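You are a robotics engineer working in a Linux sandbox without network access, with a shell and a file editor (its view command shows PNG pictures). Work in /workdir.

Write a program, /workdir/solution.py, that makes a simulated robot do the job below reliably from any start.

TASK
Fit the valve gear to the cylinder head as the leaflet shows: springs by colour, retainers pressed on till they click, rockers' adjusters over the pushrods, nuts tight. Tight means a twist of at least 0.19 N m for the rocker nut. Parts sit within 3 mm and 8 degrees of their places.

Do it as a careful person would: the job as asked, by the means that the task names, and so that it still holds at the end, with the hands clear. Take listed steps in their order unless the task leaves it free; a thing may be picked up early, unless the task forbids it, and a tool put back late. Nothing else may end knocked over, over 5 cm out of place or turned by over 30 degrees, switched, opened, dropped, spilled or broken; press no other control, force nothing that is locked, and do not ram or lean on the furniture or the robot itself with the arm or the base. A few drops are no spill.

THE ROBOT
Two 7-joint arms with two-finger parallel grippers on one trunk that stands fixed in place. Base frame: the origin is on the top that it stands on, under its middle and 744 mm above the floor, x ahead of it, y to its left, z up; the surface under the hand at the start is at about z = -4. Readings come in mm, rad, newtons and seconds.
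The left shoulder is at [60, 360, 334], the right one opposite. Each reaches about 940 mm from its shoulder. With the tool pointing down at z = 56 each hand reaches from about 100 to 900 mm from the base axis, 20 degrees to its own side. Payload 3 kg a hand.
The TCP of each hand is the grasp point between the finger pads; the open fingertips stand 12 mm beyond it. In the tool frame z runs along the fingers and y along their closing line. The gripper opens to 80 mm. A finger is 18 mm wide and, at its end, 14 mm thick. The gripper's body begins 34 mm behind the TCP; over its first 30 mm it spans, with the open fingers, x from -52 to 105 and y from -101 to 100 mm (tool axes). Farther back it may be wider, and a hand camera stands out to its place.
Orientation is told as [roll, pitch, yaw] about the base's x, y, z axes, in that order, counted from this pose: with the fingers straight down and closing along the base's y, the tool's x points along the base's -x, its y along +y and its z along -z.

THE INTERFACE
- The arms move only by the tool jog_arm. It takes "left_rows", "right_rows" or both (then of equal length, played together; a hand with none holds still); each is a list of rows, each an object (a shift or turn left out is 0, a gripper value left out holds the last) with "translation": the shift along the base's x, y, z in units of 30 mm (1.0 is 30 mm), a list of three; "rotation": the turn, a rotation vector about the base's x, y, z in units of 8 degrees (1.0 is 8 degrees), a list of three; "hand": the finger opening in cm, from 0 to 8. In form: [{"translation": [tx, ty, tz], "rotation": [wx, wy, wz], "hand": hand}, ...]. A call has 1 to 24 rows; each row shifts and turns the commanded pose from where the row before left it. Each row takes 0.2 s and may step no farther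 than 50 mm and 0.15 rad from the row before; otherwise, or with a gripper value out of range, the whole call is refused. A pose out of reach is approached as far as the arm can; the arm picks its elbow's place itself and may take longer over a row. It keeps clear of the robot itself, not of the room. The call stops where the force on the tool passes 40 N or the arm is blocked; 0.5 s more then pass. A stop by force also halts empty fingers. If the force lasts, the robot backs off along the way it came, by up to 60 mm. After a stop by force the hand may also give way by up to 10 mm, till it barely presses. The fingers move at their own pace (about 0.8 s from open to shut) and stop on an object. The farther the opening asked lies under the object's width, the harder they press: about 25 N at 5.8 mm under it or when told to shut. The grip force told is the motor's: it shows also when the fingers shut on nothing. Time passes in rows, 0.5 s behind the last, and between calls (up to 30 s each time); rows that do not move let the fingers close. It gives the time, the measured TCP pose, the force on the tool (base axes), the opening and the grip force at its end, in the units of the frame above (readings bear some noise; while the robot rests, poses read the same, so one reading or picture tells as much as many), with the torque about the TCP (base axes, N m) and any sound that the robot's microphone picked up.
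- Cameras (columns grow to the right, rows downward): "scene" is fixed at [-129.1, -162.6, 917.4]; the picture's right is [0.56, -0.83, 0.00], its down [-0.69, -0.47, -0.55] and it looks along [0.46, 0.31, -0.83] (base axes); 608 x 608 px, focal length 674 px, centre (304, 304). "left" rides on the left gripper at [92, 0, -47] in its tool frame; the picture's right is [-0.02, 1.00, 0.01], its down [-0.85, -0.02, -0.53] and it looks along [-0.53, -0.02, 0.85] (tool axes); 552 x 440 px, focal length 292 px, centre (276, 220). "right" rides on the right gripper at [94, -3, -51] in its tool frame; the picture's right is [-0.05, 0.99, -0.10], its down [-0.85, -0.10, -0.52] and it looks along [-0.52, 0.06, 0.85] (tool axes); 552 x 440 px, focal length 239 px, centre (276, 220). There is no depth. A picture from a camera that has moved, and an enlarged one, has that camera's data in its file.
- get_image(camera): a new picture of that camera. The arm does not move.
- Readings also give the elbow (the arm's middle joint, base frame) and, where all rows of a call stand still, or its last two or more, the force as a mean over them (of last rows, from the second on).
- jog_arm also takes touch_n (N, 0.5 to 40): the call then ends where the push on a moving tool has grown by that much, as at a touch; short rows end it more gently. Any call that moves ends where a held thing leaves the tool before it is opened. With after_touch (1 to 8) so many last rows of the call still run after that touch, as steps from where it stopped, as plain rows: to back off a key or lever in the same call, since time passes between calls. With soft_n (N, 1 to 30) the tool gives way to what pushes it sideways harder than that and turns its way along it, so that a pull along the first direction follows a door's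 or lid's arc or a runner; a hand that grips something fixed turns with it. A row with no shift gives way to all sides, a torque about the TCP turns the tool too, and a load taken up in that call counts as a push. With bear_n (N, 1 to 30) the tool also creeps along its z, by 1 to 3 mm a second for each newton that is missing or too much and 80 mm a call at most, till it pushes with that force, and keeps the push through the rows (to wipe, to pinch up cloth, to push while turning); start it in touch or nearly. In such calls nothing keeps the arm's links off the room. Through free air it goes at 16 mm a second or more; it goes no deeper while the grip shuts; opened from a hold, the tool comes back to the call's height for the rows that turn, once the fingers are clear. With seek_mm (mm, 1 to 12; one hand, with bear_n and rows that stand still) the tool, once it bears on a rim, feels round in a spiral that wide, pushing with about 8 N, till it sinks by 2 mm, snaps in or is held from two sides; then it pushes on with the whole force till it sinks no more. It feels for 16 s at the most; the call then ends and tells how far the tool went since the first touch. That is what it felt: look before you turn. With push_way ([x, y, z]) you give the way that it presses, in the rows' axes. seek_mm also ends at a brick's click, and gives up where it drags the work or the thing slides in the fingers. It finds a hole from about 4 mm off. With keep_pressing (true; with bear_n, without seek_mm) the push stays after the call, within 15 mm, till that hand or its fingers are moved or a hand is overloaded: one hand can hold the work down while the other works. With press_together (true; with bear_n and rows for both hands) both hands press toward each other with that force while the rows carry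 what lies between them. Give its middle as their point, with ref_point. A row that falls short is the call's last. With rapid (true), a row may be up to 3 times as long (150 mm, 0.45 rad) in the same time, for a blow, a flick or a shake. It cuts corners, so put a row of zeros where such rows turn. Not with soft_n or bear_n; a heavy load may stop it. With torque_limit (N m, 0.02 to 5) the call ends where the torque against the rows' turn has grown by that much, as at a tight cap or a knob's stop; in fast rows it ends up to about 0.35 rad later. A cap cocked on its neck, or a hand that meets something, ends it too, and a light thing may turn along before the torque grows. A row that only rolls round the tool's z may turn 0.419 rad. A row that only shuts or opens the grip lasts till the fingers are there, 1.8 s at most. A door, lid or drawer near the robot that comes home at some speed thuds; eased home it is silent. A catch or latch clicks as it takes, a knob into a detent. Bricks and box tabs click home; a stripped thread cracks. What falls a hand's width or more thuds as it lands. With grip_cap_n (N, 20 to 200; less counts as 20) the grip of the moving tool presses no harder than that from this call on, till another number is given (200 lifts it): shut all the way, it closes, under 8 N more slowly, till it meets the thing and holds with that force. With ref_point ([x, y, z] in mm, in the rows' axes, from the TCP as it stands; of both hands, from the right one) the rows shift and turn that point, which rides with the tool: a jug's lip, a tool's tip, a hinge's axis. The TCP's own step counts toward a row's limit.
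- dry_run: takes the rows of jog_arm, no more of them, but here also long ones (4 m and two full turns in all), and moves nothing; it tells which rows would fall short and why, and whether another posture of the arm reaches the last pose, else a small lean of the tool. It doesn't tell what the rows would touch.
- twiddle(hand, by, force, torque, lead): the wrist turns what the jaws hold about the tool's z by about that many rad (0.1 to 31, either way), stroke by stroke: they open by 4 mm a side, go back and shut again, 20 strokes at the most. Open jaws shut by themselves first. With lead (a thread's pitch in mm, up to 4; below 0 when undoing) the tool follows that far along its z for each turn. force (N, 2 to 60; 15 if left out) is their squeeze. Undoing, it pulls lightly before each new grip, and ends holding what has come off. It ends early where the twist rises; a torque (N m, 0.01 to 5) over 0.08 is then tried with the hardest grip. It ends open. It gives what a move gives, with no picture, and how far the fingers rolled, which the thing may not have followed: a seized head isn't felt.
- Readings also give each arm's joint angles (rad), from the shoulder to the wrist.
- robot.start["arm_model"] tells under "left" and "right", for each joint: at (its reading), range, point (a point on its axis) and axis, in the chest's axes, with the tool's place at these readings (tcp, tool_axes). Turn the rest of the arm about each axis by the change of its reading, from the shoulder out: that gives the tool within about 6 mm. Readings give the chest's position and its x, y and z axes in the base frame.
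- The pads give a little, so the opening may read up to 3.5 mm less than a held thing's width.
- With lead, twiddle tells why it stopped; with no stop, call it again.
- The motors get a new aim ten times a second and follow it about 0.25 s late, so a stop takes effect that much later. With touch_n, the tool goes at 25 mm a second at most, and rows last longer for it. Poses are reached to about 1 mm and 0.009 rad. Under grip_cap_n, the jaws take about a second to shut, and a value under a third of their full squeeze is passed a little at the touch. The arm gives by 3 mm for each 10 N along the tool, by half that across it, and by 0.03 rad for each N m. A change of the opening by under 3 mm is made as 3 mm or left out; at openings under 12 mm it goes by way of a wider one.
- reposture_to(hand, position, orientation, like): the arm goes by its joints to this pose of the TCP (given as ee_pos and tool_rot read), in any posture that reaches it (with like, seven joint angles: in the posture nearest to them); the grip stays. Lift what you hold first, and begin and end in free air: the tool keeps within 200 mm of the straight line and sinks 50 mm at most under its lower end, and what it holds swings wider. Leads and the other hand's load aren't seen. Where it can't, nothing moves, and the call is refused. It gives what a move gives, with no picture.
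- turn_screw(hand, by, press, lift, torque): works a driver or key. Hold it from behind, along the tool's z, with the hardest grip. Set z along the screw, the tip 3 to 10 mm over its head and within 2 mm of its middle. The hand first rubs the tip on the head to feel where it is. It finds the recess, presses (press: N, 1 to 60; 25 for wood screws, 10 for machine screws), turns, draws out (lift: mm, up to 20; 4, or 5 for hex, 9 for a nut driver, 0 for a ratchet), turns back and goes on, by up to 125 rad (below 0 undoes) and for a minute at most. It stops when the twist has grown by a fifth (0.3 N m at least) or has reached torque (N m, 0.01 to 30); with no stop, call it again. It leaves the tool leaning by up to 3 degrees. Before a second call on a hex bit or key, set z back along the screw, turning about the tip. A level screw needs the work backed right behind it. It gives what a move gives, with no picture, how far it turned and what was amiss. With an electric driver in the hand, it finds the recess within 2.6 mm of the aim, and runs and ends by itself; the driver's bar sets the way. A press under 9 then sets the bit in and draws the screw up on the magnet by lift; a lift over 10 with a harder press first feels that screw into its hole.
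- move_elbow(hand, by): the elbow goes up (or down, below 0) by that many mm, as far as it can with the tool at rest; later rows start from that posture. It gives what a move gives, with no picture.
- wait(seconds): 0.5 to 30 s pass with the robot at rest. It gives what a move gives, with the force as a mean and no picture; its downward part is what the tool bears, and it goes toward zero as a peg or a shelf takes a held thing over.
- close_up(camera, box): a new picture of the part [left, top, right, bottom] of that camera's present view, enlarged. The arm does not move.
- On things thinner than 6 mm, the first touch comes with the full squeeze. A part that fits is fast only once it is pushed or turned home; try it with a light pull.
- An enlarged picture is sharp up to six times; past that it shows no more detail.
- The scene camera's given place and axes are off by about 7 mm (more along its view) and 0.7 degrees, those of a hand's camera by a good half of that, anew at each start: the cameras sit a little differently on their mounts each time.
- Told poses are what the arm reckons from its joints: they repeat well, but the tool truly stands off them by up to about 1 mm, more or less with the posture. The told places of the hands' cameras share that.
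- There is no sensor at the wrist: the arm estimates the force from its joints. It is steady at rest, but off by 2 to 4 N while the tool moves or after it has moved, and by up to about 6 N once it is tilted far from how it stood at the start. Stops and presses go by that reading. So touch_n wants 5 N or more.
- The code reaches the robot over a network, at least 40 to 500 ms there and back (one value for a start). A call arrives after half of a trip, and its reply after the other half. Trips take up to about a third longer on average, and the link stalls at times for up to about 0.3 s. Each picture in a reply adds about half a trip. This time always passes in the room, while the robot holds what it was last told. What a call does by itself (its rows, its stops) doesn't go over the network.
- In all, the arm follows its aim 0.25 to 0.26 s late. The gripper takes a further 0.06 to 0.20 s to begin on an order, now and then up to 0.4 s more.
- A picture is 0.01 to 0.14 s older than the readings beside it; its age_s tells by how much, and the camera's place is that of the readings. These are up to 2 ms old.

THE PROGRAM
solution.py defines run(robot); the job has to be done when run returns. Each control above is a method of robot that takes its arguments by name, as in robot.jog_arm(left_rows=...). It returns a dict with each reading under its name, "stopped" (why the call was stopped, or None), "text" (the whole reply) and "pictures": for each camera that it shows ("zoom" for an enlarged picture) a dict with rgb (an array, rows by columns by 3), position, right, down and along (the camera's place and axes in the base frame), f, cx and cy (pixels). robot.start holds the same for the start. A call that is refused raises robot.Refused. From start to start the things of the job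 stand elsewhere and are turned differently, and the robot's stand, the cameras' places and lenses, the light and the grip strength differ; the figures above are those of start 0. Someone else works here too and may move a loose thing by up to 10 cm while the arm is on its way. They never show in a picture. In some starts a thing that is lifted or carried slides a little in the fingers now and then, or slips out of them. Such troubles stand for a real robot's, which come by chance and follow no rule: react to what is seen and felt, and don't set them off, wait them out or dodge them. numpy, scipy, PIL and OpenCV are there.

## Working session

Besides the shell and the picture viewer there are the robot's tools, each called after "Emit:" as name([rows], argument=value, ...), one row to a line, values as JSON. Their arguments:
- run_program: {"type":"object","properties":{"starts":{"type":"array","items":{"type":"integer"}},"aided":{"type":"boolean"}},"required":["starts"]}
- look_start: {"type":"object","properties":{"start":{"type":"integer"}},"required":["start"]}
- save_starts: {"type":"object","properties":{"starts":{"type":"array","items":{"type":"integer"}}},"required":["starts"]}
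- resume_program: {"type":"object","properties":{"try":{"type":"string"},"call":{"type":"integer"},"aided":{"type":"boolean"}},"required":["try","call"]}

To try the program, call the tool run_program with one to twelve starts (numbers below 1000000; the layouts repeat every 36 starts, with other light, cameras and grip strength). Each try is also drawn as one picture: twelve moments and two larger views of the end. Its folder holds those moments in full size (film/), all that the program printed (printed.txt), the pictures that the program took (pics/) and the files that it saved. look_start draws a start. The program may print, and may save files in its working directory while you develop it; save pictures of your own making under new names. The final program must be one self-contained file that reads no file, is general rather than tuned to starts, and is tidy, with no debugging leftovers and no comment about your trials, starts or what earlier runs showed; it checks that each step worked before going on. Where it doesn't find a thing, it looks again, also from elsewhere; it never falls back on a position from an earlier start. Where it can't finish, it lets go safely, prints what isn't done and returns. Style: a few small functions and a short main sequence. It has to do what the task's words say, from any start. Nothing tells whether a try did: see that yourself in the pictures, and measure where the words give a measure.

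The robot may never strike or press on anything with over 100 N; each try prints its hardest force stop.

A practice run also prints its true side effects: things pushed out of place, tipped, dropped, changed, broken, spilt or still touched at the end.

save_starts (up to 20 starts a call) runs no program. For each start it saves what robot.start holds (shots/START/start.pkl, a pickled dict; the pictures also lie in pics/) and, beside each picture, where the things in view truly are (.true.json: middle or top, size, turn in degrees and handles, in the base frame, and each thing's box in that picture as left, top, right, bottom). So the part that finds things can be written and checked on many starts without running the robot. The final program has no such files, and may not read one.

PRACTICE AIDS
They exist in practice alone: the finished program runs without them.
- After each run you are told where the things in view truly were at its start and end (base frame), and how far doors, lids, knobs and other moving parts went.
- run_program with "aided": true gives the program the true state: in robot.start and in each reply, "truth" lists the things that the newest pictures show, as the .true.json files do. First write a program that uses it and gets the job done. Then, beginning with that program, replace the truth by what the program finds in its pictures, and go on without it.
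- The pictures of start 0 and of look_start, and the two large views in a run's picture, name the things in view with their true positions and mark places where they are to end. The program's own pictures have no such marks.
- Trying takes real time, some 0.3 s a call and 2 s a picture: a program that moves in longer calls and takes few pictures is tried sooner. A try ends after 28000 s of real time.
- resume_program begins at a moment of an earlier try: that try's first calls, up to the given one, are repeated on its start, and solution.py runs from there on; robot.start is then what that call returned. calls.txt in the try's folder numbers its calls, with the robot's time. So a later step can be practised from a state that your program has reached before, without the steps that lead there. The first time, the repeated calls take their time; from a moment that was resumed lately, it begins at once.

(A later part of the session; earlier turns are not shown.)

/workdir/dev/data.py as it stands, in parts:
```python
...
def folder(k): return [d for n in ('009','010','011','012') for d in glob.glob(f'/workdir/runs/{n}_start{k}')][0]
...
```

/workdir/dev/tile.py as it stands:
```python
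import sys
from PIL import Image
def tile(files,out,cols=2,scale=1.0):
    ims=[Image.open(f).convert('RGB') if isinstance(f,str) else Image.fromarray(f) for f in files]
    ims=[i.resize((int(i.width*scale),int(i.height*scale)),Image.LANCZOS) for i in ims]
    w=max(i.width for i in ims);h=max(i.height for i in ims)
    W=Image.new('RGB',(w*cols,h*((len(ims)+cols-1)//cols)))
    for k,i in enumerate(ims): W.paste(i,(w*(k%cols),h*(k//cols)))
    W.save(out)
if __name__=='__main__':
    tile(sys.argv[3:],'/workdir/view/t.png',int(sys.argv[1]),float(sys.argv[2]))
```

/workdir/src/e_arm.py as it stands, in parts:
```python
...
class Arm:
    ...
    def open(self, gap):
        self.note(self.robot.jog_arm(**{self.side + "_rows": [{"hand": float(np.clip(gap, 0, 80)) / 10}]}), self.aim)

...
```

```bash
cd /workdir; cat dev/wrap.py dev/lg.sh dev/ed.py dev/data.py dev/p4.py; ls dev
```

```text
# ======== dev recorder (not part of the final program)
import pickle as _pk, time as _tm, traceback as _tb, builtins as _bi
_real_run = run
_LOG = None
def log(*a):
    if _LOG: _bi.print(*a, file=_LOG, flush=True)
class _Rec:
    def __init__(s, robot):
        s._r = robot; s.start = robot.start; s.Refused = robot.Refused; s.n = 0
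        s.f = open('replies.pkl', 'wb'); s.save('start', {}, robot.start)
    def save(s, name, k, o):
        d = dict(o); d['pictures'] = {c: {a: b for a, b in p.items() if a != 'rgb'} for c, p in (o.get('pictures') or {}).items()}
        _pk.dump((s.n, name, k, d), s.f); s.f.flush()
    def __getattr__(s, name):
        def call(**k):
            try:
                o = getattr(s._r, name)(**k)
            except s._r.Refused as e:
                s.n += 1; s.save(name, k, {'refused': str(e)}); log(f'  #{s.n} {name} REFUSED {e}'); raise
            s.n += 1; s.save(name, k, o)
            h = k.get('hand') or k.get('camera') or ('left' if 'left_rows' in k else 'right')
            extra = [l[:150] for l in o['text'].split('\n') if not l.startswith(('left_', 'right_', 'chest', 'time_s', 'left joints', 'right joints'))]
            kk = {a: b for a, b in k.items() if not a.endswith('_rows') and a not in ('hand', 'camera')}
            if h + '_ee_pos' in o and name != 'get_image':
                log(f"  #{s.n} {name[:3]} {h[0]} t={o['time_s']} {kk or ''} {o[h+'_ee_pos']} {o[h+'_tool_rot']} F{o[h+'_wrist_force']} Tz{o[h+'_torque'][2]} g{o[h+'_finger_gap']}/{o[h+'_grasp_force']}", *extra)
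            else:
                log(f'  #{s.n} {name} {h[0]}', *(extra if name == 'dry_run' else []))
            return o
        return call
def run(robot):
    global _LOG
    _LOG = open('log.txt', 'w'); np.set_printoptions(precision=2, suppress=True, linewidth=200)
    globals()['print'] = lambda *a: (log('PRINT', *a), _bi.print(*a))
    try:
        _real_run(_Rec(robot))
    except Exception:
        log(_tb.format_exc()); raise
    log('cpu', _tm.process_time())
#!/bin/sh
sed "s/stops so far[^N]*N//; s/; the commanded pose now lies on the row's line, as far along as [a-z ]*//; s/; the commanded pose is now the m[a-z ]*//; s/the force on the tool changed by as much as was asked/touch/; s/, ('valve gear leaflet'[^)]*)//; s/ (\(left\|right\) hand)//" /workdir/runs/$1/log.txt | grep -v get_image
def edit(p,*pairs):
    p='/workdir/src/'+p; s=open(p).read()
    for a,b in pairs:
        if isinstance(a,tuple):
            i=s.index(a[0]); j=s.index(a[1],i) if a[1] else len(s); s=s[:i]+b+s[j:]
        else:
            assert a in s,a
            s=s.replace(a,b)
    open(p,'w').write(s)
import sys,glob,pickle,time
sys.path.insert(0,'/workdir/dev')
from tile import tile
import numpy as np
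np.set_printoptions(precision=2,suppress=True,linewidth=200)
def load_src(g,upto='z'):
    for f in sorted(glob.glob('/workdir/src/*.py')):
        if f.split('/')[-1][0]<=upto: exec(compile(open(f).read(),f,'exec'),g)
def folder(k): return [d for n in ('009','010','011','012') for d in glob.glob(f'/workdir/runs/{n}_start{k}')][0]
def raw(k,n): return pickle.load(open(f'{folder(k)}/{n}.pkl','rb'))
def truth(k):
    out=[]
    for f in sorted(glob.glob(folder(k)+'/*.pkl')):
        for t in pickle.load(open(f,'rb'))['truth']:
            if not any(t['name']==u['name'] and np.linalg.norm(np.subtract(t['centre'],u['centre']))<8 for u in out): out.append(t)
    return out

def draw(v,items,k=2,screens=True,crop=None,text=()):
    import cv2
    im=cv2.resize(np.clip(v.rgb,0,255).astype(np.uint8),None,fx=k,fy=k,interpolation=cv2.INTER_CUBIC)
    keep=v.screens
    if not screens: v.screens=[]
    allp=[]
    for i,(sh,T) in enumerate(items):
        P=v.outline(sh,T)[0]; px=v.pixels(P@T[:3,:3].T+T[:3,3]); allp+=list(px)
        for p in px: cv2.circle(im,tuple(((p+.5)*k-.5).round().astype(int)),0 if k<2 else 1,(255,0,255),-1)
        if text and len(px): cv2.putText(im,text[i],tuple((px.min(0)*k).astype(int)),0,.45,(255,255,255),1)
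    v.screens=keep
    if crop and allp:
        a=np.maximum(np.min(allp,0)-crop,0)*k; b=(np.max(allp,0)+crop)*k
        im=im[int(a[1]):int(b[1]),int(a[0]):int(b[0])]
    return np.ascontiguousarray(im)
def records(folder):
    import cv2
    out=[]; f=open(f'/workdir/runs/{folder}/replies.pkl','rb')
    while True:
        try: out.append(pickle.load(f))
        except Exception: break
    files=sorted(glob.glob(f'/workdir/runs/{folder}/pics/*.png'),key=lambda n:int(n.split('/')[-1].split('_')[0]))
    files=[n for n in files if int(n.split('/')[-1].split('_')[0])>0]
    for r,n in zip([r for r in out if r[1] in('get_image','close_up')],files): r[3]['file']=n
    return out
def with_rgb(o):
    import cv2
    o=dict(o)
    if 'file' in o: o['pictures']={c:dict(p,rgb=cv2.imread(o['file'])[...,::-1].copy()) for c,p in o['pictures'].items()}
    return o
from data import *
import os
load_src(globals(),'g')
log=print
cal=pickle.load(open('/workdir/dev/cal.pkl','rb'))
NAMES={'red valve spring':'red spring','blue valve spring':'blue spring','spring retainer':'retainer','rocker nut':'nut','pushrod':'pushrod','rocker arm':'rocker'}
class Dummy: pass
def bench_for(folder,limit=24):
    k=int(folder.split('start')[1])%36; R=records(folder); r=Dummy(); r.start=R[0][3]; b=Bench(r)
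    if os.path.exists(f'/workdir/runs/{folder}/cal.pkl'):
        c=pickle.load(open(f'/workdir/runs/{folder}/cal.pkl','rb')); b.head=c['head']; s=c['scale']
        for a in b.arms: a.mount,a.gain=c[a.side]
    else:
        Hf,s,_,_=cal[k]['left']; b.head=frame(Hf[:3,3],yaw_of(Hf)*UP)
        for a in b.arms: a.mount=cal[k][a.side][2]; a.gain=np.float32(140/cal[k][a.side][3])
    b.scale=s; b.shapes=part_shapes(s); b.record([])
    A={a.side:a for a in b.arms}; V=[]; T=[]
    for n,name,kw,o in R:
        if 'left_ee_pos' in o: last=o
        if name=='get_image' and len(V)<limit:
            h=kw['camera']; V.append(b.corrected(A[h],View(with_rgb(o)['pictures'][h],hand_pose(last,h),last[h+'_finger_gap']))); V[-1].n=n; V[-1].truth=o.get('truth')
        for t in o.get('truth') or []:
            if len(V)<=24 and not any(t['name']==u['name'] and norm(np.subtract(t['centre'],u['centre']))<8 for u in T): T.append(t)
    return b,V,T or truth(k)
if __name__=='__main__':
    for f in sys.argv[1:]:
        print('==',f); b,V,T=bench_for(f); t0=time.time(); log=lambda *a: a[0]=='found' and print('  ',*a); b.take_stock(V[:16]); print('t',round(time.time()-t0),b.colours); used=[]
        pickle.dump({k:getattr(b,k) for k in ('leaflet','cloths','rack','mat','colours')}|dict(loose=[(p.kind,p.pose,p.merit) for p in b.loose]),open(f'/workdir/runs/{f}/stock.pkl','wb'))
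        for t in T:
            if t['name'] in NAMES:
                m=[p for p in b.loose if p.kind==NAMES[t['name']] and norm((p.place-t['centre'])[:2])<6]; used+=m
                if not m or abs(np.degrees(m[0].lean)-t['tilt'])>10: print('BAD',t['name'],t['centre'],t['tilt'],[(p.place,round(np.degrees(p.lean)),round(p.merit,2)) for p in m])
        for p in b.loose:
            if p not in used and (p.kind not in ("nut","retainer") or p.lean>.1 or p.merit<.5): print('EXTRA',p.kind,p.place,round(p.lean,2),round(p.merit,2))
C0.pkl
base.py
c1.py
cal.pkl
col.pkl
core.py
data.py
dims.py
e1.py
e10.py
e10h.py
e11.py
e12.py
e13.py
e2.py
e3.py
e4.py
e5.py
e6.py
e7.py
e8.py
e9.py
ed.py
h0.py
h1.py
h2.py
h2b.py
h3.py
head.pkl
head2.pkl
head3.pkl
l1.py
lg.sh
lgn.sh
m1.py
m2.py
m3.py
m4.py
p0.py
p1.py
p2.py
p3.py
p4.py
p5.py
s1.py
s2.py
tile.py
wrap.py
```

```bash
cd /workdir && cat dev/e13.py; cat dev/e10.py dev/e10h.py; cat dev/e12.py; cat dev/tile.py; ls runs | tr '\n' ' '; df -h /workdir | tail -1
```

```text
def run(robot):
    import pickle,time
    b=Bench(robot)
    for a in b.arms:
        p=a.pose; a.follow([shifted(z=max(330-p[2,3],0))@p,shifted(min(450-p[0,3],0),0,max(330-p[2,3],0))@p])
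    b.take_stock=lambda views: None
    b.measure(0)
    pickle.dump(dict(head=b.head,scale=b.scale,**{a.side:(a.mount,a.gain) for a in b.arms}),open('cal.pkl','wb'))
    log([t for t in robot.start['truth'] if t['name']=='cylinder head'])
S=.932
def hp(h,u,v,z):
    o,yaw={'left':([302.07,198.38,50.2],-1.6274),'right':([302.98,198.35,50.8],-1.634)}[h]
    return apply(frame(o,(0,0,yaw),S),[u,v,z])
def pick(a,name,spots,dz,yaw,w):
  for x,y in spots:
    a.travel(a.pushed_out(frame((x,y,190),(0,0,yaw)))); a.open(w+12); a.follow([frame((x,y,120),(0,0,yaw))],20)
    T=[t for c in (a.side,'scene') for t in a.robot.get_image(camera=c)['truth'] if name in t['name'] and t['tilt']<5 and t['centre'][2]<50]
    t=min(T,key=lambda t:norm(np.subtract(t['centre'][:2],(x,y)))); x,y=t['centre'][:2]; ztip=t['foot_top_z'][0]+dz; log(t)
    if 'arm' in name: yaw=np.radians(t['yaw'])+np.pi/2
    a.follow([frame((x,y,120),(0,0,yaw)),frame((x,y,ztip+42),(0,0,yaw))],20); a.feel(frame((x,y,ztip+12),(0,0,yaw)))
    a.open(0); a.follow([frame((x,y,ztip+72),(0,0,yaw)),a.pushed_out(frame((x,y,200),(0,0,yaw)))])
    if a.gap>5: return
def tr(a,z=55):
    o=a.robot.get_image(camera=a.side); log('     TRUTH',[(t['name'],t['centre'],t['yaw'],t['tilt'],t['foot_top_z']) for t in o['truth'] if t['centre'][2]>z and 'head' not in t['name']])
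def bear(a,n,rows=4,**k):
    a.reply=a.robot.jog_arm(**{a.side+'_rows':[{}]*rows},bear_n=n,**k); a.aim=a.pose
def run(robot):
    L,R=[Arm(robot,s) for s in ('left','right')]
    R.follow([frame((450,0,340))]); R.park(); Y=(0,0,-.06)
    def put(a,p,up,gap,step=3):
        a.travel(frame((p[0],p[1],200),Y)); a.follow([frame(p+up*UP,Y)],20); tr(a); log('seat',p); assert a.gap>5; a.feel(frame(p-3*UP,Y),step,6)
    def leave(a,p,gap):
        a.open(gap); a.follow([frame(p+60*UP,Y)]); tr(a); a.follow([frame((p[0],p[1],200),Y)])
    pick(L,'valve spring',[(345,577),(356,405),(367,471)],22*S,0,23)
    p=hp('left',78,-32,22)+12*UP; put(L,p,50,32); leave(L,p,32)
    pick(L,'retainer',[(288,494),(344,631)],1.8,0,24)
    p=hp('left',78,-32,36)+12*UP; put(L,p,20,32,2); tr(L)
    for n in (8,12,16,20,25,30):
        bear(L,n); tr(L)
    leave(L,p,32)
    pick(L,'pushrod',[(427.8,375.4),(421,421)],46,0,11)
    p=hp('left',78,32,45.5)-3*UP; put(L,p,28,22); leave(L,p,22)
    L.park()
    pick(R,'rocker arm',[(288.2,-110.5),(412,-168)],5.5,1.218+np.pi/2,19)
    p=hp('right',78,0,40)+17.5*UP; put(R,p,36,28); leave(R,p,28)
    pick(R,'nut',[(254.7,48.7)]*2,8*S,0,24)
    p=hp('right',78,0,66)+12*UP; put(R,p,20,28); tr(R)
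S=.932
def hp(h,u,v,z):
    o,yaw={'left':([302.07,198.38,50.2],-1.6274),'right':([302.98,198.35,50.8],-1.634)}[h]
    return apply(frame(o,(0,0,yaw),S),[u,v,z])
def pick(a,name,spots,dz,yaw,w):
  for x,y in spots:
    a.travel(a.pushed_out(frame((x,y,190),(0,0,yaw)))); a.open(w+12); a.follow([frame((x,y,120),(0,0,yaw))],20)
    T=[t for c in (a.side,'scene') for t in a.robot.get_image(camera=c)['truth'] if name in t['name'] and t['tilt']<5 and t['centre'][2]<50]
    t=min(T,key=lambda t:norm(np.subtract(t['centre'][:2],(x,y)))); x,y=t['centre'][:2]; ztip=t['foot_top_z'][0]+dz; log(t)
    if 'arm' in name: yaw=np.radians(t['yaw'])+np.pi/2
    a.follow([frame((x,y,120),(0,0,yaw)),frame((x,y,ztip+42),(0,0,yaw))],20); a.feel(frame((x,y,ztip+12),(0,0,yaw)))
    a.open(0); a.follow([frame((x,y,ztip+72),(0,0,yaw)),a.pushed_out(frame((x,y,200),(0,0,yaw)))])
    if a.gap>5: return
def tr(a,z=55):
    o=a.robot.get_image(camera=a.side); log('     TRUTH',[(t['name'],t['centre'],t['yaw'],t['tilt'],t['foot_top_z']) for t in o['truth'] if t['centre'][2]>z and 'head' not in t['name']])
def bear(a,n,rows=4,**k):
    a.reply=a.robot.jog_arm(**{a.side+'_rows':[{}]*rows},bear_n=n,**k); a.aim=a.pose
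def nut(a):
    o=a.robot.get_image(camera=a.side); log('     NUT',[(t['centre'],t['yaw'],t['tilt'],t['foot_top_z']) for t in o['truth'] if t['centre'][2]>55 and ('nut' in t['name'] or 'head' in t['name'])])
def roll(a,ang,n,dz=0,**k):
    a.reply=a.robot.jog_arm(**{a.side+'_rows':[{'rotation':[0,0,-np.degrees(ang)/8/n],'translation':[0,0,dz/30/n]}]*n},**k); a.aim=a.pose
def run(robot):
    L,R=[Arm(robot,s) for s in ('left','right')]
    def at(yaw,z=124.8): return frame((298.2,125.6,z),(0,0,yaw))
    R.open(31); R.reply=robot.twiddle(hand='right',by=3,torque=.12,lead=1.2); R.aim=R.pose; nut(R)
    R.follow([at(yaw_of(R.pose),145)]); R.open(13)
    for n in (15,20,20,25,25,28,28):
        log('TOP',n); R.follow([at(2,145)]); R.follow([at(2,138)]); R.feel(at(2,130),3,6); bear(R,n)
        roll(R,.35,7,bear_n=n); nut(R); R.follow([shifted(z=16)@R.pose])
import sys
from PIL import Image
def tile(files,out,cols=2,scale=1.0):
    ims=[Image.open(f).convert('RGB') if isinstance(f,str) else Image.fromarray(f) for f in files]
    ims=[i.resize((int(i.width*scale),int(i.height*scale)),Image.LANCZOS) for i in ims]
    w=max(i.width for i in ims);h=max(i.height for i in ims)
    W=Image.new('RGB',(w*cols,h*((len(ims)+cols-1)//cols)))
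    for k,i in enumerate(ims): W.paste(i,(w*(k%cols),h*(k//cols)))
    W.save(out)
if __name__=='__main__':
    tile(sys.argv[3:],'/workdir/view/t.png',int(sys.argv[1]),float(sys.argv[2]))
004_start0 005_start0 006_start0 007_start0 008_start0 009_start1 009_start10 009_start11 009_start13 009_start2 009_start3 010_start0 010_start12 010_start14 010_start15 010_start16 010_start17 010_start4 010_start5 010_start6 010_start7 010_start8 010_start9 011_start18 011_start19 011_start20 011_start21 011_start22 011_start23 011_start24 011_start25 011_start26 011_start27 011_start28 011_start29 012_start30 012_start31 012_start32 012_start33 012_start34 012_start35 013_start0 014_start0 015_start2 015_start5 015_start7 016_start0 017_start0 018_start0 019_start0 020_start0 021_start0 022_start0 023_start0 024_start37 024_start38 024_start39 024_start43 /dev/vda        252G  3.0G   79G   4% /
```

View /workdir/start0/pics/000_scene.png

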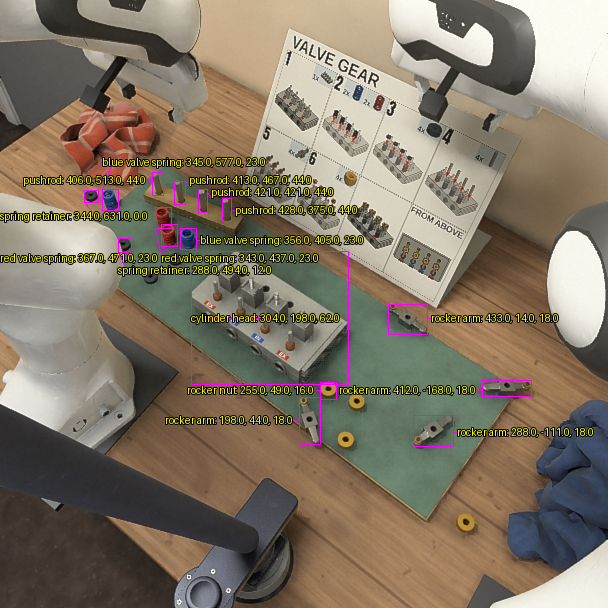

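```bash
cd /workdir && ls runs/009_start1 runs/009_start1/pics | head -60; ls shots 2>/dev/null | head -50 | tr '\n' ' '; cat dev/l1.py | head -40
```

```text
runs/009_start1:
Cleft0.pkl
Cleft0.png
Cleft1.pkl
Cleft1.png
Cleft2.pkl
Cleft2.png
Cleft3.pkl
Cleft3.png
Cright0.pkl
Cright0.png
Cright1.pkl
Cright1.png
Cright2.pkl
Cright2.png
Cright3.pkl
Cright3.png
Sleft0.pkl
Sleft0.png
Sleft1.pkl
Sleft1.png
Sleft2.pkl
Sleft2.png
Sleft3.pkl
Sleft3.png
Sright0.pkl
Sright0.png
Sright1.pkl
Sright1.png
Sright2.pkl
Sright2.png
Sright3.pkl
Sright3.png
calls.txt
film
film.png
log.txt
pics
printed.txt
scene.pkl
scene.png
solution.py

runs/009_start1/pics:
000_left.json
000_left.png
000_right.json
000_right.png
000_scene.json
000_scene.png
006_left.json
006_left.png
008_left.json
008_left.png
011_left.json
011_left.png
013_left.json
013_left.png
016_left.json
016_left.png
0 1 10 11 12 13 14 15 16 17 18 19 2 20 21 22 23 24 25 26 27 28 29 3 30 31 32 33 34 35 36 37 38 39 4 5 6 7 72 73 8 9 from data import *
import json
for k in range(36):
    T=truth(k)
    for f in glob.glob(f'shots/{k}/pics/*.true.json'):
        J=json.load(open(f)); J=J if isinstance(J,list) else J.get('things',J)
        for t in J:
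            if not any(t['name']==u['name'] and np.linalg.norm(np.subtract(t['centre'],u['centre']))<8 for u in T): T.append(t)
    O=[t for t in T if not any(w in t['name'] for w in ('spring','rocker','pushrod','head'))]
    P=[t for t in T if t not in O]
    print(k,len(P),[(t['name'],t['centre'],t['size'],t['yaw']) for t in O],'far',[(t['name'][:9],*map(int,t['centre'][:2])) for t in P if t['centre'][0]>450])
```

```bash
cd /workdir && cat > dev/l2.py <<'E'
from data import *
import json,cv2
ims=[]
for k in list(range(36))[:18]:
    J=json.load(open(f'shots/{k}/pics/000_scene.true.json')); J=J if isinstance(J,list) else J.get('things',J)
    t=[t for t in J if 'leaflet' in t['name']]
    im=cv2.imread(f'shots/{k}/pics/000_scene.png')[...,::-1]
    if not t: print(k,'none'); continue
    key=[a for a in t[0] if 'box' in a][0]
    l,tp,r,b=[int(v) for v in t[0][key]]
    c=im[max(tp,0):b,max(l,0):r]
    ims.append(cv2.resize(np.ascontiguousarray(c),(330,330),interpolation=cv2.INTER_CUBIC))
tile(ims,'view/t.png',6)
E
python3 dev/l2.py
```

```text
0 none
1 none
2 none
3 none
4 none
5 none
6 none
7 none
8 none
9 none
10 none
11 none
12 none
13 none
14 none
15 none
16 none
17 noneTraceback (most recent call last):
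  File "/workdir/dev/l2.py", line 13, in <module>
    tile(ims,'view/t.png',6)
    ~~~~^^^^^^^^^^^^^^^^^^^^
  File "/workdir/dev/tile.py", line 6, in tile
    w=max(i.width for i in ims);h=max(i.height for i in ims)
ValueError: max() iterable argument is empty
```

View /workdir/view/t.png

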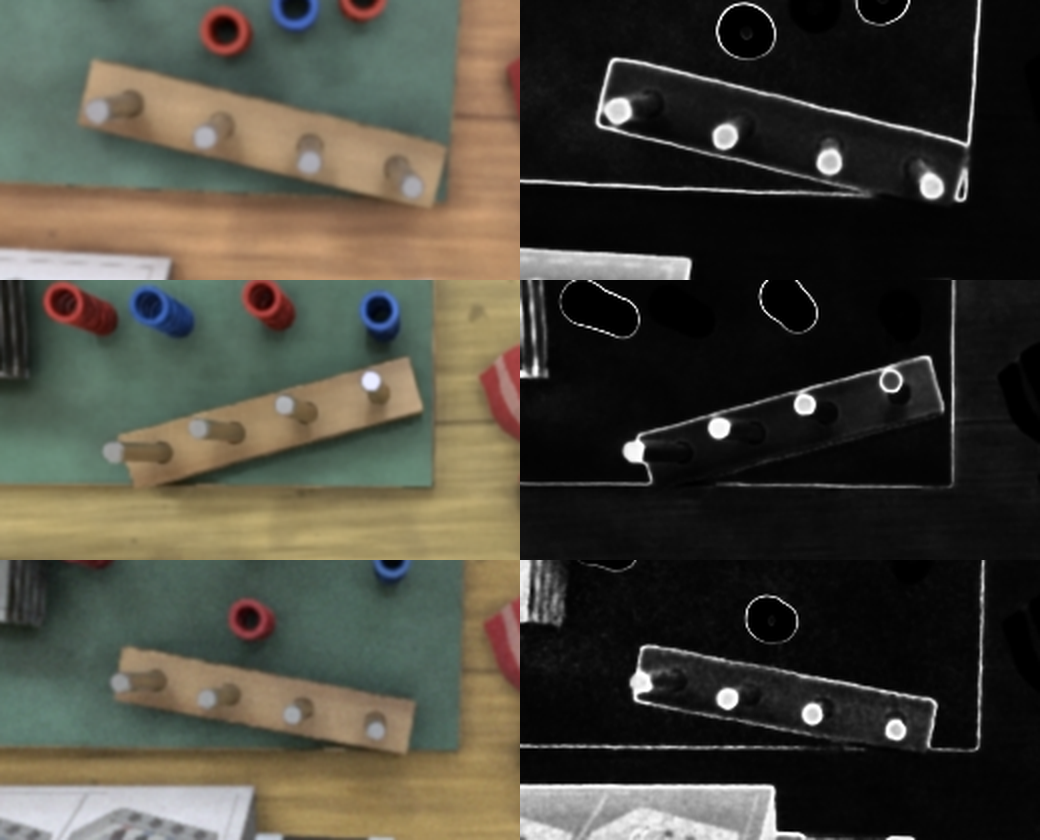

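```bash
cd /workdir && head -c 700 shots/3/pics/000_scene.true.json; echo; cat > dev/l2.py <<'E'
from data import *
import json,cv2
ims=[]
for k in range(int(sys.argv[1]),int(sys.argv[2])):
    im=cv2.imread(folder(k)+'/scene.png')[...,::-1]
    f=im.astype(float); m=((f.min(2)>110)&(f.max(2)-f.min(2)<.25*f.max(2))).astype(np.uint8)
    ims.append(np.ascontiguousarray(im[0:400,150:608]))
tile(ims,'view/t.png',4)
E
python3 dev/l2.py 0 12
```

```text
{"time_s": 0.0, "things": [{"name": "cylinder head", "centre": [284.0, 94.0, 67.0], "size": [243.0, 126.0, 115.0], "yaw": -26.0, "tilt": 0, "foot_top_z": [10.0, 125.0], "box": [322, 267, 467, 412]}, {"name": "red valve spring", "centre": [386.0, 333.0, 27.0], "size": [24.0, 24.0, 34.0], "yaw": 30.0, "tilt": 0, "foot_top_z": [10.0, 44.0], "box": [250, 401, 268, 428]}, {"name": "pushrod", "centre": [421.0, 279.0, 48.0], "size": [12.0, 12.0, 65.0], "yaw": -139.0, "tilt": 0, "foot_top_z": [16.0, 81.0], "box": [255, 354, 265, 382]}, {"name": "rocker arm", "centre": [430.0, -205.0, 10.0], "size": [20.0, 78.0, 23.0], "yaw": 13.0, "tilt": 0, "foot_top_z": [-2.0, 21.0], "box": [386, 220, 399, 243]}, 
```

View /workdir/view/t.png

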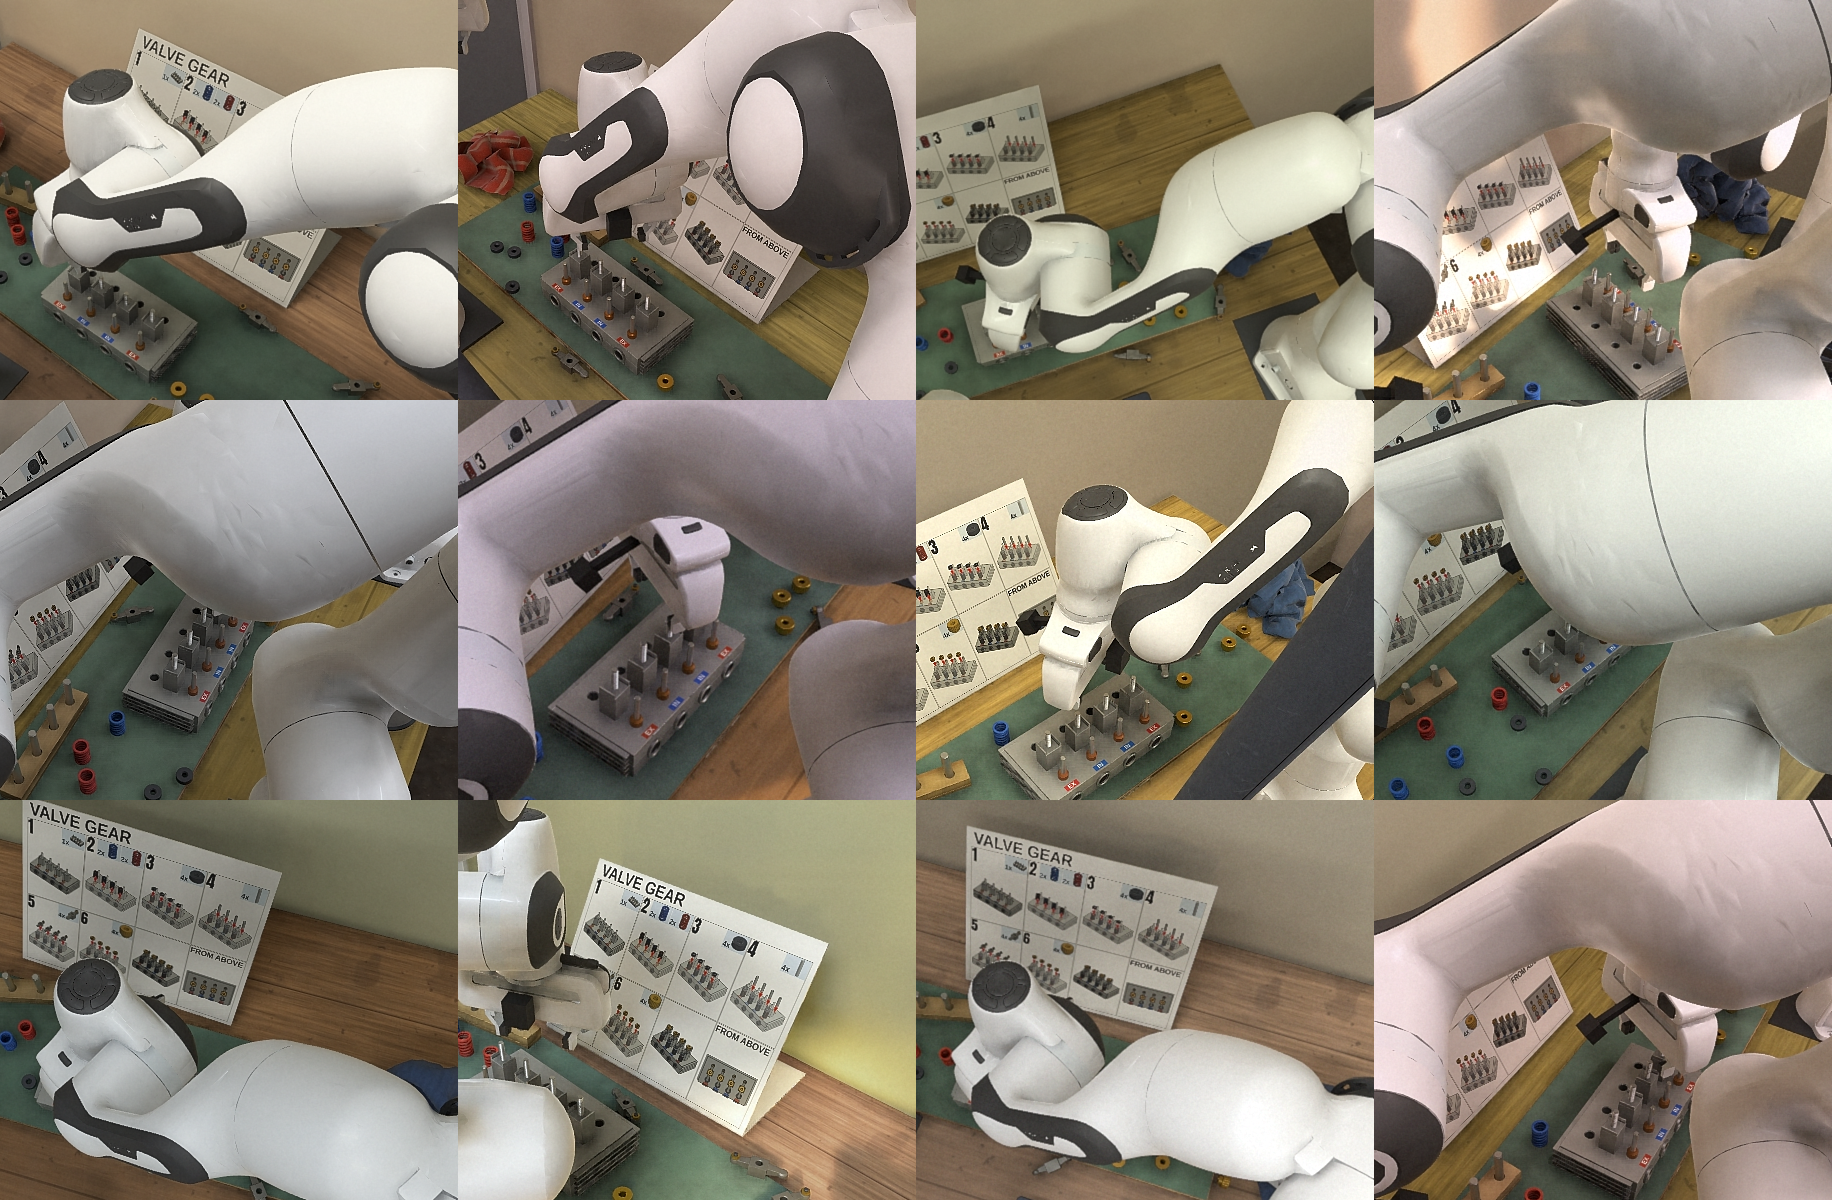

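```bash
cd /workdir && cat > dev/l2.py <<'E'
from data import *
import cv2
ref=cv2.imread(folder(9)+'/scene.png')
quad=np.float32([[598-458+150,858-800],[827-458+150,943-800],[745-458+150,1134-800],[563-458+150,1020-800]])
W,H=600,440
ref=cv2.warpPerspective(ref,cv2.getPerspectiveTransform(quad,np.float32([[0,0],[W,0],[W,H],[0,H]])),(W,H),flags=cv2.INTER_CUBIC)
S=cv2.SIFT_create(); k0,d0=S.detectAndCompute(ref,None); ims=[]
for k in range(36):
    best=(0,None)
    for f in [f'shots/{k}/pics/000_scene.png',folder(k)+'/scene.png']+glob.glob(folder(k)+'/S*.png'):
        im=cv2.resize(cv2.imread(f),None,fx=2,fy=2,interpolation=cv2.INTER_CUBIC); k1,d1=S.detectAndCompute(im,None)
        m=[a for a,b in cv2.BFMatcher().knnMatch(d0,d1,2) if a.distance<.8*b.distance]
        if len(m)<8: continue
        Hm,inl=cv2.findHomography(np.float32([k1[a.trainIdx].pt for a in m]),np.float32([k0[a.queryIdx].pt for a in m]),cv2.RANSAC,4)
        if Hm is None: continue
        n=sum(1+5*(150<k0[a.queryIdx].pt[0]<300 and 100<k0[a.queryIdx].pt[1]<240) for a,i in zip(m,inl) if i)
        if n>best[0]: best=(n,cv2.warpPerspective(im,Hm,(W,H),flags=cv2.INTER_CUBIC))
    ims.append(np.ascontiguousarray(best[1][55:220,150:305,::-1]) if best[0] else np.zeros((10,10,3),np.uint8))
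tile(ims,'view/t.png',9)
E
timeout 560 python3 dev/l2.py
```

```text
(no output)
```

View /workdir/view/t.png

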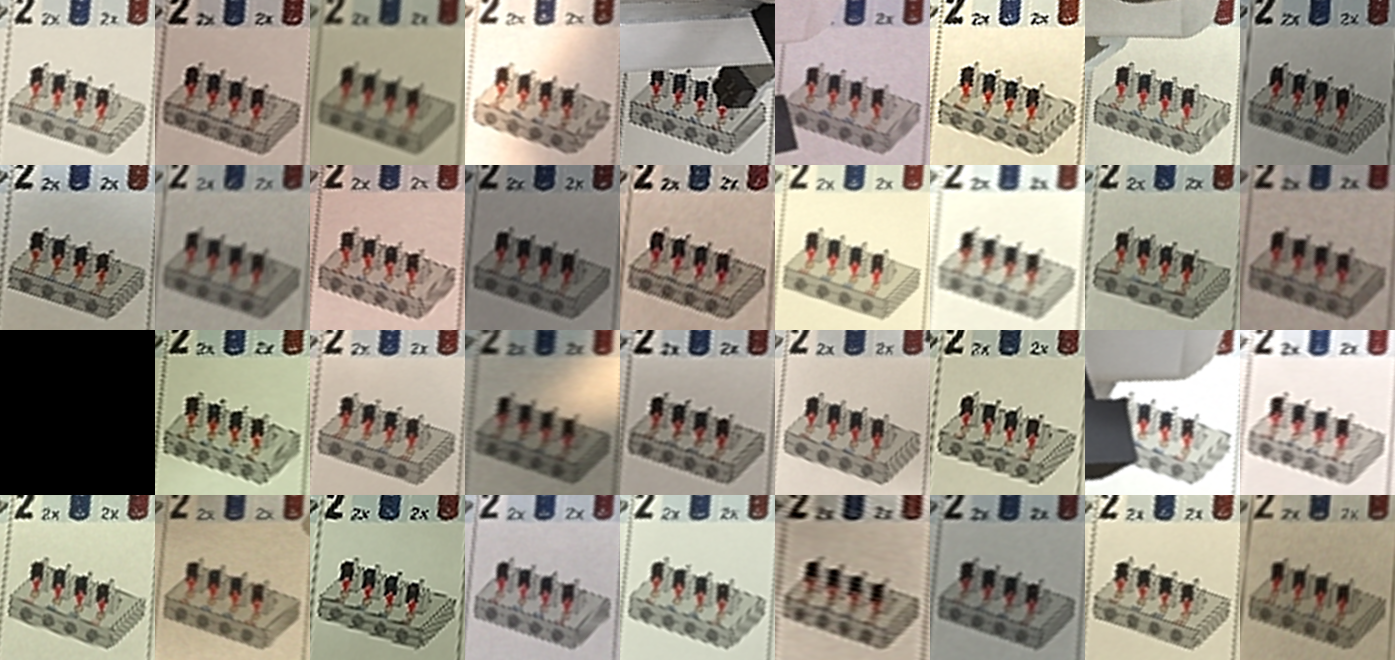

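```bash
cd /workdir && for r in 016 017 018 019 020 021 022 023; do echo == $r; sh dev/lg.sh ${r}_start0 | grep -B1 ' twi ' | cut -c1-330; done | head -70; grep -h dry_run runs/*/log.txt | cut -c1-400 | awk '!s[substr($0,20,60)]++' | head -8
```

```text
== 016
== 017
== 018
== 019
  #75 jog r t=282.2  [297.8, 122.1, 122.0] [-0.005, 0.0, -1.646] F[1.2, 1.3, -0.6] Tz-0.05 g31.2/0.1 
  #76 twi r t=303.8 {'by': 3, 'lead': 1.25, 'torque': 0.22, 'force': 60} [297.9, 122.2, 121.8] [0.0, -0.003, 1.443] F[-0.5, 1.3, -1.2] Tz0.01 g35.0/0.2  fingers rolled: 0.017 strokes: 2 stopped: the twist at the wrist rose to the torque asked for
     NUT [([303.0, 198.0, 62.0], -93.0, 0, [7.0, 116.0]), ([298.0, 125.0, 113.0], 11.0, 0, [104.0, 121.0])]
  #78 twi r t=325.8 {'by': 3, 'lead': 0.1, 'torque': 0.22} [297.8, 125.0, 122.0] [0.002, -0.005, 0.4] F[0.5, 1.1, -0.9] Tz-0.04 g35.3/0.1  fingers rolled: 1.065 strokes: 4 stopped: the twist at the wrist rose to the torque asked for
== 020
== 021
== 022
  #572 jog r t=879.6  [297.8, 125.1, 124.4] [-0.002, 0.0, 2.503] F[-0.6, -0.1, -0.2] Tz0.08 g31.2/0.0
  #573 twi r t=895.1 {'by': 3, 'torque': 0.05} [298.2, 125.3, 123.9] [0.004, -0.002, 1.335] F[0.3, 1.1, -1.0] Tz-0.07 g35.0/0.1 fingers rolled: 1.065 strokes: 3 stopped: the twist at the wrist rose to the torque asked for
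--
  #582 jog r t=905.6  [299.0, 126.0, 124.4] [-0.002, -0.002, 2.5] F[0.6, 0.9, -1.1] Tz0.09 g31.5/0.1
  #583 twi r t=919.2 {'by': 3, 'torque': 0.1} [298.3, 125.0, 124.0] [0.0, 0.0, 2.231] F[-0.4, 1.1, -0.5] Tz0.14 g36.1/0.1 fingers rolled: 0.733 strokes: 2 stopped: the twist at the wrist rose to the torque asked for
--
  #592 jog r t=930.9  [299.0, 125.8, 124.5] [0.0, 0.002, 2.496] F[0.0, 1.1, 1.1] Tz0.0 g31.5/0.1
  #593 twi r t=944.5 {'by': 3, 'torque': 0.1} [298.3, 125.0, 124.3] [-0.002, 0.004, 2.203] F[-0.5, 1.6, -0.5] Tz0.04 g36.1/0.0 fingers rolled: 0.733 strokes: 2 stopped: the twist at the wrist rose to the torque asked for
--
  #602 jog r t=956.3  [298.9, 125.9, 124.4] [0.0, 0.0, 2.501] F[0.4, 0.2, -0.5] Tz-0.05 g31.2/0.0
  #603 twi r t=970.0 {'by': 3, 'torque': 0.14} [298.6, 124.5, 124.6] [0.0, 0.002, 2.293] F[0.1, 1.2, -1.0] Tz0.01 g35.3/0.0 fingers rolled: 0.733 strokes: 2 stopped: the twist at the wrist rose to the torque asked for
--
  #612 jog r t=981.8  [298.1, 125.9, 124.7] [0.002, 0.004, 2.497] F[0.5, 1.8, -0.8] Tz0.01 g31.2/0.0
  #613 twi r t=996.0 {'by': 3, 'torque': 0.14} [298.3, 125.2, 124.5] [0.0, 0.003, 2.187] F[-0.5, 1.0, -0.5] Tz0.07 g35.0/0.0 fingers rolled: 0.733 strokes: 2 stopped: the twist at the wrist rose to the torque asked for
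--
  #622 jog r t=1008.3  [299.1, 125.6, 124.7] [0.0, 0.0, 2.494] F[-0.3, 1.4, -0.3] Tz-0.06 g31.2/0.0
  #623 twi r t=1022.5 {'by': 3, 'torque': 0.17} [298.6, 124.7, 124.8] [0.0, 0.002, 2.11] F[-0.3, 0.4, -1.5] Tz0.06 g35.3/0.1 fingers rolled: 0.855 strokes: 2 stopped: the twist at the wrist rose to the torque asked for
--
  #632 jog r t=1034.2  [298.5, 125.7, 124.3] [-0.002, -0.004, 2.503] F[0.1, 0.7, -0.1] Tz0.08 g31.2/0.0
  #633 twi r t=1043.4 {'by': 3, 'torque': 0.17} [298.4, 125.2, 124.6] [0.0, 0.0, -0.499] F[0.4, 0.3, -0.4] Tz0.12 g35.3/0.0 fingers rolled: 3.002 strokes: 2
--
  #642 jog r t=1055.3  [299.1, 125.3, 124.5] [0.0, 0.0, 2.496] F[0.4, 0.8, -0.4] Tz0.13 g31.2/0.1
  #643 twi r t=1064.5 {'by': 3, 'torque': 0.2} [297.9, 125.2, 124.5] [0.0, -0.002, -0.506] F[0.3, 0.3, -1.4] Tz0.14 g35.3/0.1 fingers rolled: 3.002 strokes: 2
--
  #652 jog r t=1076.5  [298.4, 125.4, 124.9] [0.0, -0.002, 2.498] F[-0.6, 0.6, 0.0] Tz-0.07 g31.2/0.0
  #653 twi r t=1085.7 {'by': 3, 'torque': 0.2} [298.2, 125.3, 124.3] [0.0, -0.003, -0.504] F[0.3, 1.0, -0.5] Tz0.05 g35.3/0.0 fingers rolled: 3.002 strokes: 2
== 023
  #1 jog r t=290.7  [298.7, 125.6, 124.5] [-0.002, -0.002, -3.138] F[-0.2, 1.0, -0.8] Tz0.0 g31.2/0.1
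  #2 twi r t=303.6 {'by': 3, 'torque': 0.12, 'lead': 1.2} [298.6, 125.5, 124.3] [0.0, 0.002, 3.11] F[-0.6, 1.6, 0.7] Tz-0.01 g35.3/0.1 fingers rolled: 0.559 strokes: 2 stopped: the twist at the wrist rose to the torque asked for
  #40 dry_run r every row is in reach
  #67 dry_run l left hand would fall short: row 3, 4, 5, 6 (row 3: joint 2, 4 at its end (1 is at the shoulder); short by 44.0 mm and 0.593 rad; no clear posture reac
  #67 dry_run l left hand would fall short: row 3, 4, 5, 6 (row 3: the arm would meet the robot's body; short by 33.0 mm and 0.454 rad; no clear posture reaches the l
```

```bash
cd /workdir && sh dev/lg.sh 023_start0 | cut -c1-230 | sed -n 1,32p; cat runs/023_start0/printed.txt | head
```

```text
  #1 jog r t=290.7  [298.7, 125.6, 124.5] [-0.002, -0.002, -3.138] F[-0.2, 1.0, -0.8] Tz0.0 g31.2/0.1
  #2 twi r t=303.6 {'by': 3, 'torque': 0.12, 'lead': 1.2} [298.6, 125.5, 124.3] [0.0, 0.002, 3.11] F[-0.6, 1.6, 0.7] Tz-0.01 g35.3/0.1 fingers rolled: 0.559 strokes: 2 stopped: the twist at the wrist rose to the torque asked for
     NUT [([303.0, 198.0, 62.0], -93.0, 0, [7.0, 116.0]), ([298.0, 126.0, 113.0], 19.0, 0, [104.0, 121.0])]
  #4 jog r t=305.2  [298.3, 125.3, 145.0] [0.0, 0.002, 3.11] F[0.1, 1.0, -1.7] Tz-0.03 g35.3/0.0
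  #5 jog r t=306.7  [298.2, 125.4, 145.2] [0.0, 0.002, 3.11] F[0.1, 0.8, -2.0] Tz-0.02 g13.3/0.1
TOP 15
  #6 jog r t=309.3  [298.2, 125.8, 145.0] [0.0, -0.002, 1.996] F[-0.5, 1.1, -0.4] Tz-0.08 g13.3/0.0
  #7 jog r t=310.3  [298.1, 125.6, 137.5] [0.0, -0.002, 2.002] F[0.4, 1.7, 0.5] Tz-0.03 g13.3/0.0
  #8 jog r t=311.9 {'touch_n': 6} [298.1, 125.9, 133.9] [0.0, -0.002, 2.002] F[-0.5, 1.6, 0.2] Tz0.03 g13.3/0.0 stopped in row 3: touch
  #9 jog r t=313.5 {'bear_n': 15} [298.1, 125.9, 133.6] [0.0, -0.002, 2.002] F[-3.2, -3.8, 14.1] Tz0.02 g13.7/0.0
  #10 jog r t=315.7 {'bear_n': 15} [299.5, 125.1, 133.7] [0.0, 0.0, 1.658] F[-0.8, -5.3, 14.2] Tz0.19 g13.3/0.0
     NUT [([303.0, 198.0, 61.0], -93.0, 0, [7.0, 115.0]), ([298.0, 126.0, 113.0], 13.0, 0, [104.0, 121.0])]
  #12 jog r t=317.2  [298.2, 125.8, 142.7] [0.0, 0.0, 1.655] F[-0.3, 0.3, -0.8] Tz-0.02 g13.3/0.1
TOP 20
  #13 jog r t=318.7  [298.4, 125.4, 145.5] [-0.002, 0.0, 2.0] F[0.3, 1.3, -1.2] Tz-0.09 g13.3/0.0
  #14 jog r t=319.7  [298.1, 125.4, 138.7] [0.0, 0.0, 1.997] F[0.0, 1.4, -0.6] Tz0.09 g13.3/0.0
  #15 jog r t=321.3 {'touch_n': 6} [298.3, 125.5, 133.8] [0.0, 0.0, 1.997] F[-0.4, 0.6, 1.1] Tz0.08 g13.3/0.0 stopped in row 3: touch
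  #16 jog r t=322.9 {'bear_n': 20} [298.5, 125.7, 133.6] [-0.002, -0.002, 1.997] F[-1.8, -5.5, 20.4] Tz0.11 g14.1/1.3
  #17 jog r t=325.1 {'bear_n': 20} [299.7, 125.5, 133.9] [0.0, -0.002, 1.651] F[1.2, -5.2, 18.8] Tz0.13 g12.9/0.0
     NUT [([303.0, 198.0, 61.0], -93.0, 0, [7.0, 115.0]), ([298.0, 126.0, 112.0], 9.0, 0, [104.0, 121.0])]
  #19 jog r t=326.6  [297.6, 125.1, 140.3] [0.002, 0.0, 1.649] F[0.1, 0.4, -1.2] Tz-0.04 g13.3/0.0
TOP 20
  #20 jog r t=328.0  [298.8, 125.6, 145.2] [0.0, 0.0, 2.002] F[0.1, 0.9, -1.0] Tz-0.03 g13.3/0.0
  #21 jog r t=329.0  [298.3, 125.8, 137.8] [0.002, 0.0, 1.998] F[0.1, 1.3, -0.3] Tz0.13 g13.3/0.1
  #22 jog r t=330.6 {'touch_n': 6} [298.7, 126.2, 133.9] [0.002, 0.0, 1.998] F[-0.6, 1.0, 0.1] Tz0.06 g13.3/0.1 stopped in row 3: touch
  #23 jog r t=332.2 {'bear_n': 20} [298.9, 126.4, 133.7] [0.0, -0.002, 1.998] F[-1.7, -5.0, 19.3] Tz0.07 g13.3/0.0
  #24 jog r t=334.5 {'bear_n': 20} [300.5, 125.4, 133.6] [0.0, 0.0, 1.649] F[2.0, -8.7, 20.5] Tz0.24 g12.9/0.0
     NUT [([303.0, 198.0, 61.0], -93.0, 0, [7.0, 115.0]), ([298.0, 126.0, 112.0], 7.0, 0, [104.0, 121.0])]
  #26 jog r t=336.1  [298.2, 125.6, 140.9] [0.0, -0.001, 1.648] F[0.4, 0.5, -1.4] Tz-0.05 g13.3/0.1
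TOP 25
  #27 jog r t=337.5  [298.6, 125.6, 145.1] [-0.002, 0.0, 2.002] F[0.0, 0.9, -1.4] Tz0.09 g13.3/0.1
  #28 jog r t=338.5  [298.4, 125.8, 138.0] [-0.002, 0.0, 1.999] F[-0.3, 2.0, 0.5] Tz0.3 g13.3/0.0
Traceback (most recent call last):
  File "solution.py", line 637, in run
    _real_run(_Rec(robot))
    ~~~~~~~~~^^^^^^^^^^^^^
  File "solution.py", line 600, in run
    roll(R,.35,7,bear_n=n); nut(R); R.follow([shifted(z=16)@R.pose])
```

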